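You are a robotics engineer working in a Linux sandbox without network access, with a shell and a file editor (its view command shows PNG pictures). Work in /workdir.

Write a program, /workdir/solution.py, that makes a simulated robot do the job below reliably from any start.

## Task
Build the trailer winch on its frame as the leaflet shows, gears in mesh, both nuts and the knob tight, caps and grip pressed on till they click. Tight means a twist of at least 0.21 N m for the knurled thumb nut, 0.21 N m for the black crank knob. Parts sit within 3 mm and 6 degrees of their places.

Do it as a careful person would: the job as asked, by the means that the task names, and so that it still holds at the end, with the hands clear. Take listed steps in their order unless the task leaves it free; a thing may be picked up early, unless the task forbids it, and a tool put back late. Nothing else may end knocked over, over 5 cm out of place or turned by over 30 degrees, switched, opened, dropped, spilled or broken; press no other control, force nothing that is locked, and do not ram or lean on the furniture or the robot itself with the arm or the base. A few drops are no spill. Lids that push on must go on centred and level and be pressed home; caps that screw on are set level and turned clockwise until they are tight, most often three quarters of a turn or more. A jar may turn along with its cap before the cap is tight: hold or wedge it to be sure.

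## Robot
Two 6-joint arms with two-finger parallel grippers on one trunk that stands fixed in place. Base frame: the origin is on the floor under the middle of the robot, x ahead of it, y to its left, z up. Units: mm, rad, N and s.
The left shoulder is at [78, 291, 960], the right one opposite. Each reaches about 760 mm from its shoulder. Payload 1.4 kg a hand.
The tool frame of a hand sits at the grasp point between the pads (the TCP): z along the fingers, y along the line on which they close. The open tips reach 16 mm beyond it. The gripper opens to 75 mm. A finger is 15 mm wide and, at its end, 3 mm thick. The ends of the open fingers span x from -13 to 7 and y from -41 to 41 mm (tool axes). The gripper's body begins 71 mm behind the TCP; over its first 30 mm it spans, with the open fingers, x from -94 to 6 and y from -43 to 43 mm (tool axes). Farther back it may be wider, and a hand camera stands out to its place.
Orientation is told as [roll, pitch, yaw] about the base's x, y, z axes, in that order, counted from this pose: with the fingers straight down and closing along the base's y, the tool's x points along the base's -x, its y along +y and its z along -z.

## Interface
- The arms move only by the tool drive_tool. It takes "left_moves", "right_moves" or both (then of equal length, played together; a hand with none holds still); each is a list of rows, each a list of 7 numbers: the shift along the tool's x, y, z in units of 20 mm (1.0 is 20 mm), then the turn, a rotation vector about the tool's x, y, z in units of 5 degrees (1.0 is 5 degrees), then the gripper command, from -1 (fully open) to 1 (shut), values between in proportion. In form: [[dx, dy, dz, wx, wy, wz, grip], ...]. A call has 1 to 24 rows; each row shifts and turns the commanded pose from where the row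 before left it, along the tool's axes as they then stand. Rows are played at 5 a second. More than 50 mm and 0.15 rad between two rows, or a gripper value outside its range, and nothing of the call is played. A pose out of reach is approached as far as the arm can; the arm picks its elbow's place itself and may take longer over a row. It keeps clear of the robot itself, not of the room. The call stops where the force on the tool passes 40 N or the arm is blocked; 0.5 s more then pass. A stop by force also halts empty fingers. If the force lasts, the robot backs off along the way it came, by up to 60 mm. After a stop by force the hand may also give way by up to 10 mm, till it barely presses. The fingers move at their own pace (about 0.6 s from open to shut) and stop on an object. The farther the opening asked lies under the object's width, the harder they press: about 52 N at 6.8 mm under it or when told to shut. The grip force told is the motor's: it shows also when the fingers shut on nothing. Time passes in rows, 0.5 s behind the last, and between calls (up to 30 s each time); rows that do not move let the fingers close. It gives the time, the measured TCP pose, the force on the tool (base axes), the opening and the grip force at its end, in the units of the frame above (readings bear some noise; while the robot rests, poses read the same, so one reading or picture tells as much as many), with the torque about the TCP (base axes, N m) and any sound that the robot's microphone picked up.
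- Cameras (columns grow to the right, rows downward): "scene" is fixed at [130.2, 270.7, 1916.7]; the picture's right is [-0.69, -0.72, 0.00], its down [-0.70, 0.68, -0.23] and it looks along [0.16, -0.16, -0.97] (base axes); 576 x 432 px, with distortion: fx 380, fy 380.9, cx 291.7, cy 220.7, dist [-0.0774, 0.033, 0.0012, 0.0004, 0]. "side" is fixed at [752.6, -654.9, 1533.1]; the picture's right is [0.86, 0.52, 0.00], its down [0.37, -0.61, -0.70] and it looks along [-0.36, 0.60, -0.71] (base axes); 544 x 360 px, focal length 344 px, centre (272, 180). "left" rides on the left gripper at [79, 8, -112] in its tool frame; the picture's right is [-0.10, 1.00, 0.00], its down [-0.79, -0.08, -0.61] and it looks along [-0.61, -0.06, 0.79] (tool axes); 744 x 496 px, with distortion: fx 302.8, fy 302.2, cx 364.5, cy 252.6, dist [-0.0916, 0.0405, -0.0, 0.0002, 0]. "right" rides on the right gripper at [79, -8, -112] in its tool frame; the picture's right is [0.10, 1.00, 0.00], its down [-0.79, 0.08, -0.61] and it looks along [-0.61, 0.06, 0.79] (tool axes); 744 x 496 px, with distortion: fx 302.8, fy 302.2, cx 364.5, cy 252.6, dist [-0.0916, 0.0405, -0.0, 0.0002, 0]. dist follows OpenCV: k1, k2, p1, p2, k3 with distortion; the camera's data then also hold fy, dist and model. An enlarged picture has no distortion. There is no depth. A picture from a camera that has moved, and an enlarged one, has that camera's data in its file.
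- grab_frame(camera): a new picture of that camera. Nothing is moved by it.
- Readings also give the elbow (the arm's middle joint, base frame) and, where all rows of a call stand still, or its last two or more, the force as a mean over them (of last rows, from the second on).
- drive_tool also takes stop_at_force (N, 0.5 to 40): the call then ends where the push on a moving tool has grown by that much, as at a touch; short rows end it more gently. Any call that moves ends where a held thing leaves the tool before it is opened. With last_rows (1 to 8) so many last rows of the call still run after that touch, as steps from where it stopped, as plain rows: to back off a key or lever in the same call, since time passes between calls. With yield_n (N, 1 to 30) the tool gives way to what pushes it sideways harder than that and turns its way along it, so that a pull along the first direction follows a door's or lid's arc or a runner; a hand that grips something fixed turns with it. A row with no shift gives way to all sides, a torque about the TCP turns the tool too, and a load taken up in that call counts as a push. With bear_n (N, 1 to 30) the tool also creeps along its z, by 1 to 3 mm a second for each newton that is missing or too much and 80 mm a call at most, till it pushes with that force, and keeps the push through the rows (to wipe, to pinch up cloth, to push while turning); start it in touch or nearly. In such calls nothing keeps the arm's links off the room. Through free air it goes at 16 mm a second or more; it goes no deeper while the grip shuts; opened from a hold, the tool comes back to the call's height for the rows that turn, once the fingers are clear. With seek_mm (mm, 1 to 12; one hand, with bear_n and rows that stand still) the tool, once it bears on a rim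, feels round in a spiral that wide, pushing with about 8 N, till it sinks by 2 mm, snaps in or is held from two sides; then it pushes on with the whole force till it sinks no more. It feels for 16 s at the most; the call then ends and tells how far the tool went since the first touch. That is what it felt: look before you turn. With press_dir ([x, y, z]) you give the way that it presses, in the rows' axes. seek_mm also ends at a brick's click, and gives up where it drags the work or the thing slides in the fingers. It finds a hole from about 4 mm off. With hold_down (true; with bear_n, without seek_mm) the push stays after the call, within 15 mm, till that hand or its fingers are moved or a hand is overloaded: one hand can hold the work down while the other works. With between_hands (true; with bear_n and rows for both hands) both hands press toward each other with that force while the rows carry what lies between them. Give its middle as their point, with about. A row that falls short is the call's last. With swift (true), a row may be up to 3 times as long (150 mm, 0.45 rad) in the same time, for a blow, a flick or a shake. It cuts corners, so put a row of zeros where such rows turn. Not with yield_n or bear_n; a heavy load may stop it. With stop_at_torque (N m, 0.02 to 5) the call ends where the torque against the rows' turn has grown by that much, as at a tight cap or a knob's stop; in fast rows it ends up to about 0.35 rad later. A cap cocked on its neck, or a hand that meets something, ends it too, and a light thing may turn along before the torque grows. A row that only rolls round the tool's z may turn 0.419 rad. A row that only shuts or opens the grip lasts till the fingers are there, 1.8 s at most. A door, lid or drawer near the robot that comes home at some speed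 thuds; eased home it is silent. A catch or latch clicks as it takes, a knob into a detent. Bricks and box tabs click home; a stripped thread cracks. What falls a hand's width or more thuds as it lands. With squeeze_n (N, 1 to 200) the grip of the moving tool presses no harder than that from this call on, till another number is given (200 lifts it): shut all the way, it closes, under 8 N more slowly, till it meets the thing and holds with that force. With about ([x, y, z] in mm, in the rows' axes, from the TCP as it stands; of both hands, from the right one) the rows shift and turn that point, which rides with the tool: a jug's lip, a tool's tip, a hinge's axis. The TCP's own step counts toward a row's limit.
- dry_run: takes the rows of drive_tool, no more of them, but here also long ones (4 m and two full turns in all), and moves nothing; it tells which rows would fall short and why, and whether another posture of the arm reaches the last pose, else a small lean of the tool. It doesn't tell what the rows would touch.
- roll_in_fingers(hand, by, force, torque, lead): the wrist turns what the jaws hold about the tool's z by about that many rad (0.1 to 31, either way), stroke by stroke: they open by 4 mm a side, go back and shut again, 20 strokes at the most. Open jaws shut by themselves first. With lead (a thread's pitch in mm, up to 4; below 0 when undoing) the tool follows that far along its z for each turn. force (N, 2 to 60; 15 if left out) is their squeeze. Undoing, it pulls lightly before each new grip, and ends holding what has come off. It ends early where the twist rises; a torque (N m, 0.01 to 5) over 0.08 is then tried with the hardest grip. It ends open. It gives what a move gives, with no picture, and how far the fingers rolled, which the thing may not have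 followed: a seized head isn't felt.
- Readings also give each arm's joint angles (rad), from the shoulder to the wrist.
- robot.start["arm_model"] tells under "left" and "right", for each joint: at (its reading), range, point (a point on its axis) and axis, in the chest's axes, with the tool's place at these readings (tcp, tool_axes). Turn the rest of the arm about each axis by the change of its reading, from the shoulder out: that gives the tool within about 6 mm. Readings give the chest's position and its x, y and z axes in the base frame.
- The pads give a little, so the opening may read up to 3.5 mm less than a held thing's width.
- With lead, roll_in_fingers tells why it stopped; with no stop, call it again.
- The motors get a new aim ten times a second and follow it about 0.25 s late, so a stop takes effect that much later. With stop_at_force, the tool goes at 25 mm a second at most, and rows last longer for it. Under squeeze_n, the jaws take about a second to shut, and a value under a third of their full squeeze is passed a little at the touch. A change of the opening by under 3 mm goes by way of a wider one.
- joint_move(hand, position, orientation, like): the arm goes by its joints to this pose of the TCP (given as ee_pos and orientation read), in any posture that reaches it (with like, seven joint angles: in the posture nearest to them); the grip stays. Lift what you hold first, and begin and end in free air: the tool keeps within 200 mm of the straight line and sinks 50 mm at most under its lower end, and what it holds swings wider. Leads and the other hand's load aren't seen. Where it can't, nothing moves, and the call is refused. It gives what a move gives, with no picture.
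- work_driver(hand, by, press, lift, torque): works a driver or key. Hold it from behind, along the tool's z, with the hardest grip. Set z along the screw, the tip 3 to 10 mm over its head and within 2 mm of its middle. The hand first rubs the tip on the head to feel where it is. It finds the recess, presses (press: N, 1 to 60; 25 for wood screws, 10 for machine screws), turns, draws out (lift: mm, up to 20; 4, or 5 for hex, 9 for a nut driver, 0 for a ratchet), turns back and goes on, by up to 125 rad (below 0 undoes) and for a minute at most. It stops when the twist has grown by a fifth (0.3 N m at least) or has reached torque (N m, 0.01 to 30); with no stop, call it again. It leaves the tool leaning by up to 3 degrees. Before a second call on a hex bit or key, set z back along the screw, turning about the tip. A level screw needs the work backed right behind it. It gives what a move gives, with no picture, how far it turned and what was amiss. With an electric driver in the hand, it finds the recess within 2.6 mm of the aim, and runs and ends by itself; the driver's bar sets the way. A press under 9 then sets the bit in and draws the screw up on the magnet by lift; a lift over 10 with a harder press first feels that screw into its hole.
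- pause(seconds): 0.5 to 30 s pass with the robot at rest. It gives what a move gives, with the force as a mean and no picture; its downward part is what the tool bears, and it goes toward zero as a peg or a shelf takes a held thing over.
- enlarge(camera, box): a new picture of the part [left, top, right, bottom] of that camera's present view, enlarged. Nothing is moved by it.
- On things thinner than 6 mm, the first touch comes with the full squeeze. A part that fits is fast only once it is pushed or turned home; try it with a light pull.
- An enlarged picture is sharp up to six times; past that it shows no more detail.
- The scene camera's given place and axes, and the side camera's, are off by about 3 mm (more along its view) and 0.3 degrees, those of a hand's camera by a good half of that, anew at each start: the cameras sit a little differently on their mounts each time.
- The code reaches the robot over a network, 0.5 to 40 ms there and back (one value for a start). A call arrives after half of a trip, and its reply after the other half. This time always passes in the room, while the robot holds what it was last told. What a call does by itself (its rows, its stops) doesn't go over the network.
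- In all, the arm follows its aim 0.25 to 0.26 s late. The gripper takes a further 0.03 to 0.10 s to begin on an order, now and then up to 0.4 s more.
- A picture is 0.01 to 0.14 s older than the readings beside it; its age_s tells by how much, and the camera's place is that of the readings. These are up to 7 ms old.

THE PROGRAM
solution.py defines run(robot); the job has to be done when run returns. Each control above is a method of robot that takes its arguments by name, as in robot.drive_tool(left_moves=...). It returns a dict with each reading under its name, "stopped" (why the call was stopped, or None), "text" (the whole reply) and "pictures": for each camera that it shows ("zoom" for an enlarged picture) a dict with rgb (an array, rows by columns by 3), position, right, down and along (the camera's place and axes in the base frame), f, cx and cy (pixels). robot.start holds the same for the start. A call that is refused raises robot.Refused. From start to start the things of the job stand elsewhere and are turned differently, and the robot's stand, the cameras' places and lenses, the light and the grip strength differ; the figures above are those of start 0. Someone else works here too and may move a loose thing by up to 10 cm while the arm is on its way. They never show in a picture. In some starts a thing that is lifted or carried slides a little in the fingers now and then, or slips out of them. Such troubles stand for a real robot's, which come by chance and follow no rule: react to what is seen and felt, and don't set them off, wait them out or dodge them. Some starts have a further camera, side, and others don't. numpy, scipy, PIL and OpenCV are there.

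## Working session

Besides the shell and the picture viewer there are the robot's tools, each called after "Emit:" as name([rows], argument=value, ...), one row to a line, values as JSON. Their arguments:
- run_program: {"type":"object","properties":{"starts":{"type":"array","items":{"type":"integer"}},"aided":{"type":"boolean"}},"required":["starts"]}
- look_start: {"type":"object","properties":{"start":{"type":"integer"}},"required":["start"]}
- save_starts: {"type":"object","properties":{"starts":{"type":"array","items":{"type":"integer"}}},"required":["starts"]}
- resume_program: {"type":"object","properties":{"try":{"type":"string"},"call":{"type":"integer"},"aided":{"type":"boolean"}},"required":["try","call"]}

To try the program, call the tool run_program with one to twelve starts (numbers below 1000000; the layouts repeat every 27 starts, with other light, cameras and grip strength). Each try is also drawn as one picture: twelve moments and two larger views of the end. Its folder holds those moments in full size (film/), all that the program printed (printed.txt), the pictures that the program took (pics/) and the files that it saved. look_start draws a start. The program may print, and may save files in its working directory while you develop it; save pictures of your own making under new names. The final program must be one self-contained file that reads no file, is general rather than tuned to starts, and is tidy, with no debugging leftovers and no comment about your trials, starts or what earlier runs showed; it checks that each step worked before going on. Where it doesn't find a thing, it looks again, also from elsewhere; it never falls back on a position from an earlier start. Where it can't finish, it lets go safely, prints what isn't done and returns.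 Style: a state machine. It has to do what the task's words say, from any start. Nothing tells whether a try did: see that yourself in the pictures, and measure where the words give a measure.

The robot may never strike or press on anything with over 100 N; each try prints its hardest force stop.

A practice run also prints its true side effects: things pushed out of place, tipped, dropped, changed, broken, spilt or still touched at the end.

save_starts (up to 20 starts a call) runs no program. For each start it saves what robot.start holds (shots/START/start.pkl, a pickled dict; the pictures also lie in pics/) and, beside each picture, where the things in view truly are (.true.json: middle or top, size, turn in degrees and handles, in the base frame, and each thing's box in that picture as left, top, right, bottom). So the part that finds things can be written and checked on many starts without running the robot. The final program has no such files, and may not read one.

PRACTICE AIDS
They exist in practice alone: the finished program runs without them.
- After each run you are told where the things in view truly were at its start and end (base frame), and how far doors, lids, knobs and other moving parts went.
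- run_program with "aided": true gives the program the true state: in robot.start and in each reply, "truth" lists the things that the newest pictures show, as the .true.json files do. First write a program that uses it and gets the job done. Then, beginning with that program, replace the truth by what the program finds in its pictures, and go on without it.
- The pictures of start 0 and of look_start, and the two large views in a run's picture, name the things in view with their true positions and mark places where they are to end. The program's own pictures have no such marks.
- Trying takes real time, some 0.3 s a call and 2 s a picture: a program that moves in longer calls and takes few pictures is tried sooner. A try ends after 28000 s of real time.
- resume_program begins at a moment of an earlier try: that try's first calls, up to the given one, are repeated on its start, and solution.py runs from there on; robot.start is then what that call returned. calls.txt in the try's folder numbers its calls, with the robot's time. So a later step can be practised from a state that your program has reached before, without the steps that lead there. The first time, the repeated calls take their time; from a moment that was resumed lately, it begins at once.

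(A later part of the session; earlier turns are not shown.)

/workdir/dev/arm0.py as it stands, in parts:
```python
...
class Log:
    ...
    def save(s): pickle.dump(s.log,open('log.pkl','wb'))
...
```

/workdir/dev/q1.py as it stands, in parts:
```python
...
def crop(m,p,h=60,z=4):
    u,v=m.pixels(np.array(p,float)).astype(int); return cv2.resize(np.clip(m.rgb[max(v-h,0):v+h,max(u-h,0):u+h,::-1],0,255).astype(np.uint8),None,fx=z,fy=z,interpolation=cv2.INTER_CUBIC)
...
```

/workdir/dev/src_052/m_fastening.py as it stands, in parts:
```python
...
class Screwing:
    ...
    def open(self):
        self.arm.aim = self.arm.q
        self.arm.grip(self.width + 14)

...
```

View /workdir/runs/052_start4075/film.png

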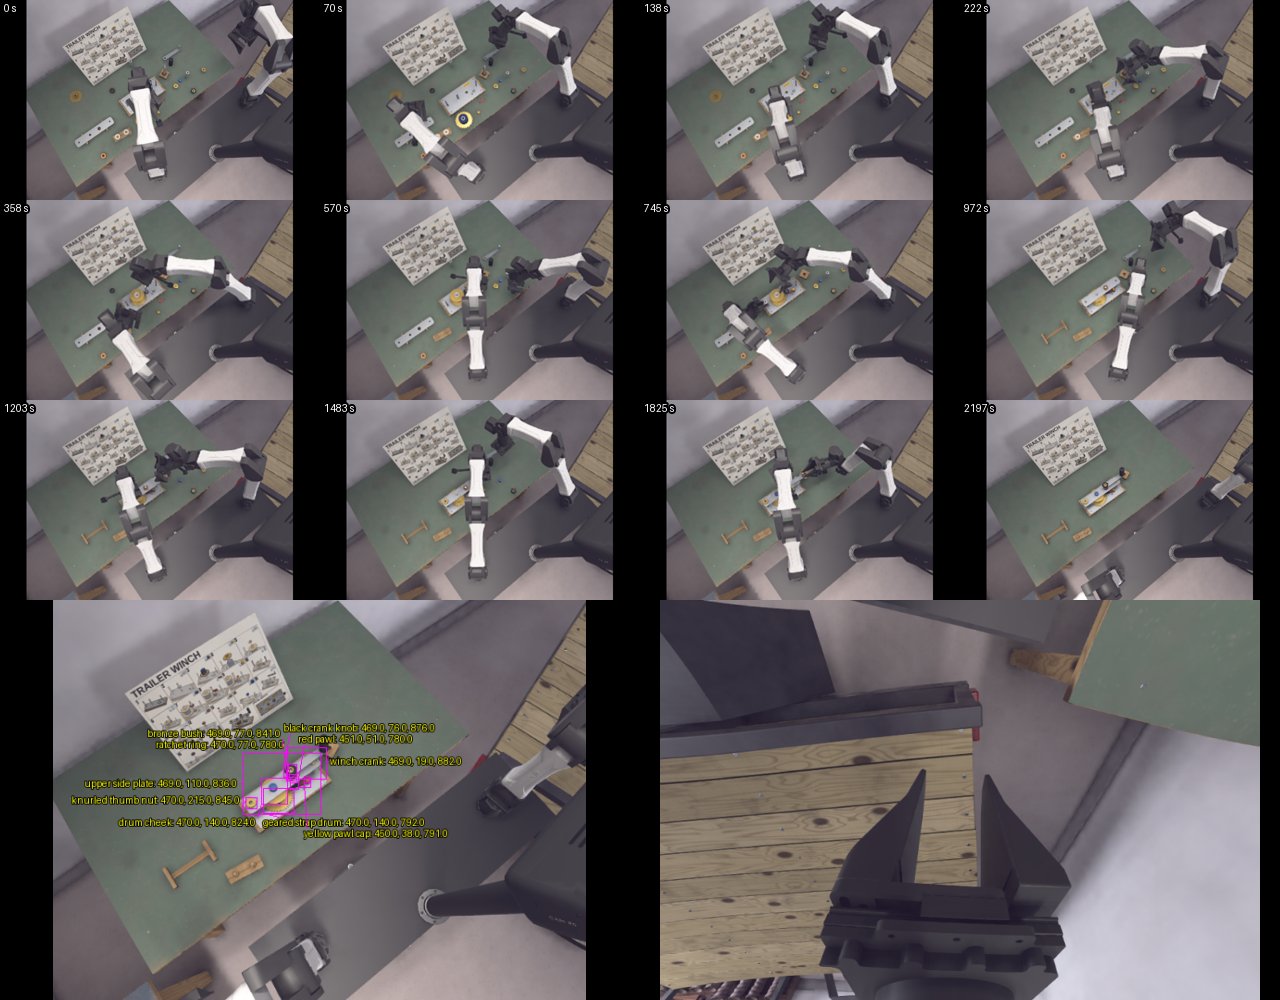

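```bash
cd /workdir && python3 - <<'E'
from PIL import Image
import glob
D=sorted(glob.glob('runs/052_*'))
W=Image.new('RGB',(2000,2*300+534))
for i,d in enumerate(D):
    im=Image.open(sorted(glob.glob(d+'/film/*.png'))[-1]).convert('RGB'); w,h=im.size
    W.paste(im.crop((int(.27*w),int(.2*h),int(.72*w),int(.65*h))).resize((400,300),Image.LANCZOS),(i%5*400,i//5*300))
W.paste(Image.open('view/n004.png'),(0,600)); W.save('view/n005.png')
E
```

```text
(no output)
```

View /workdir/view/n005.png

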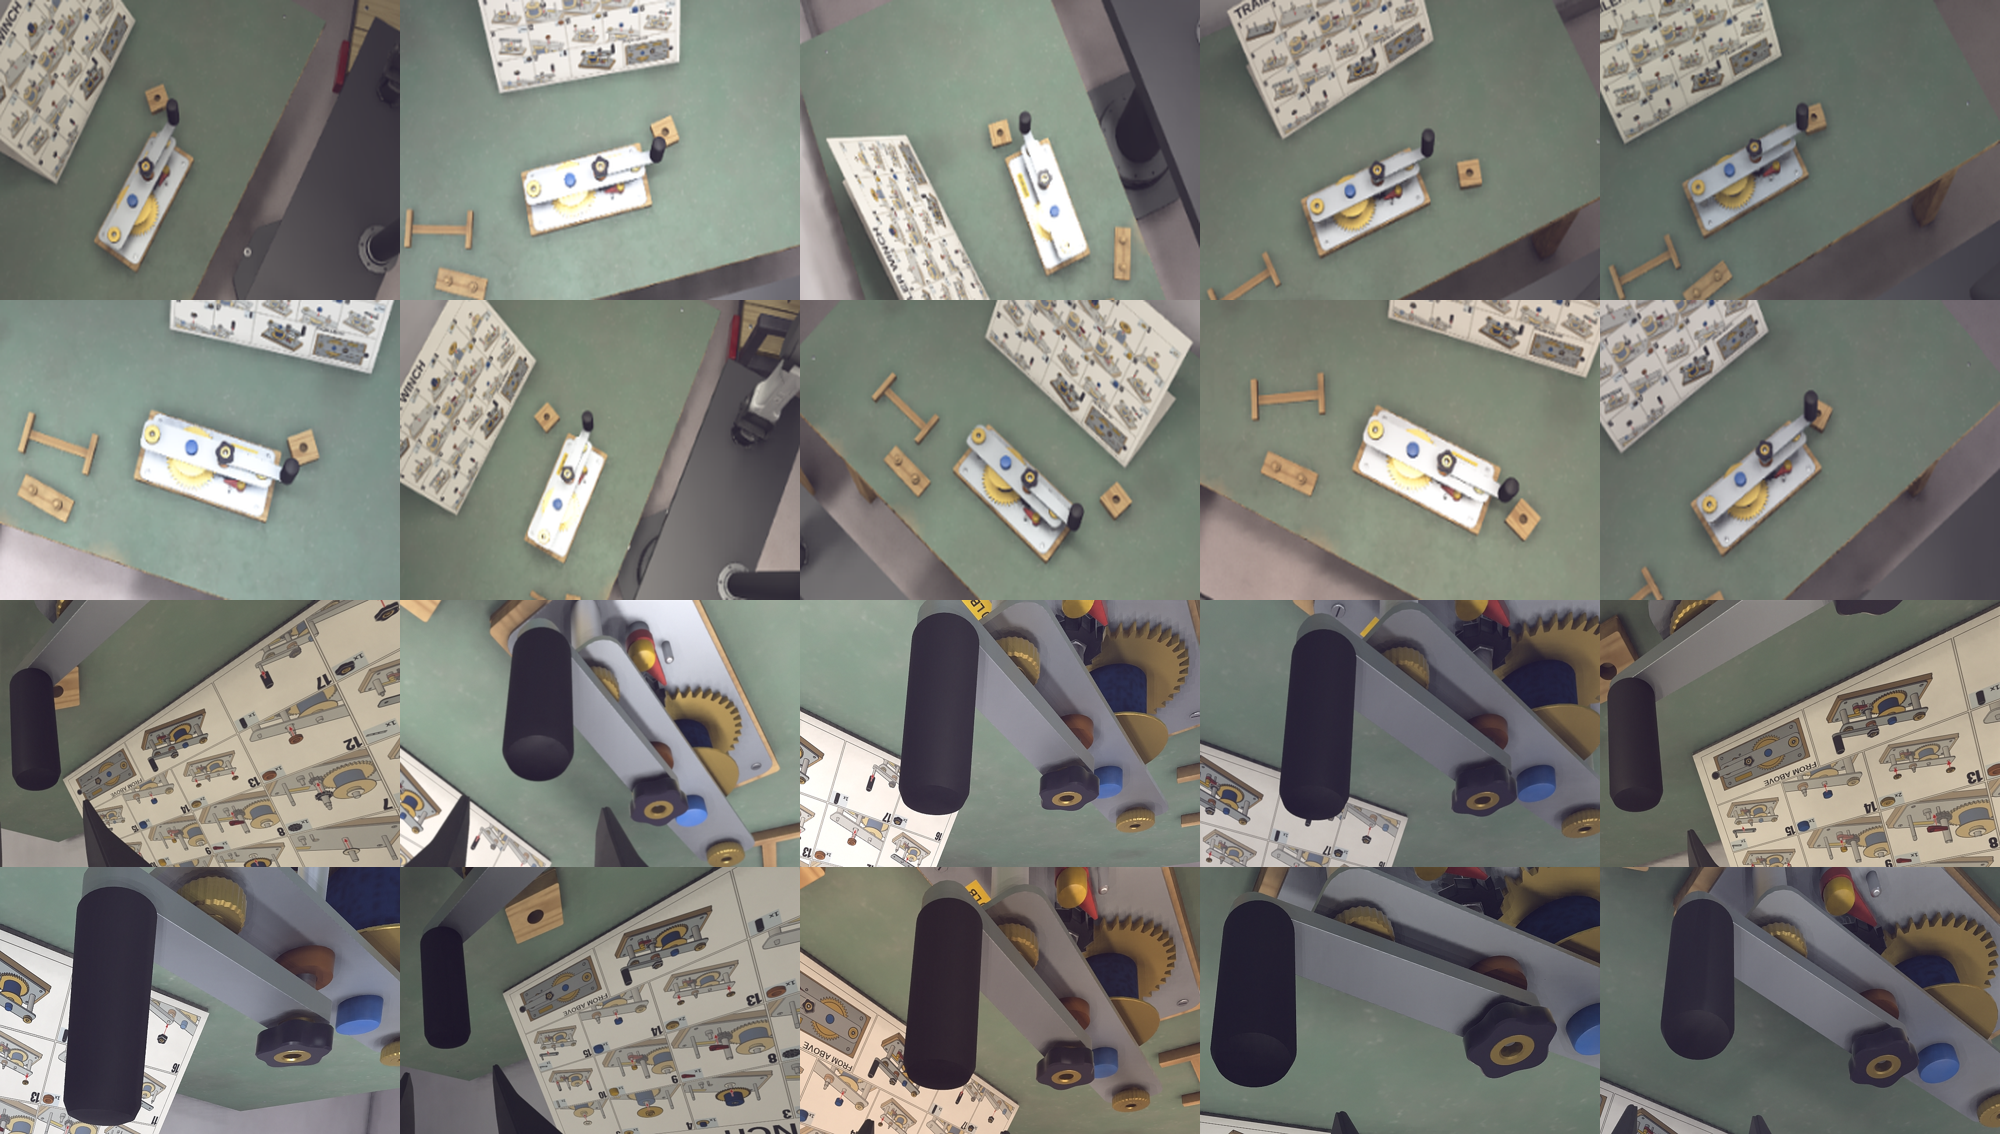

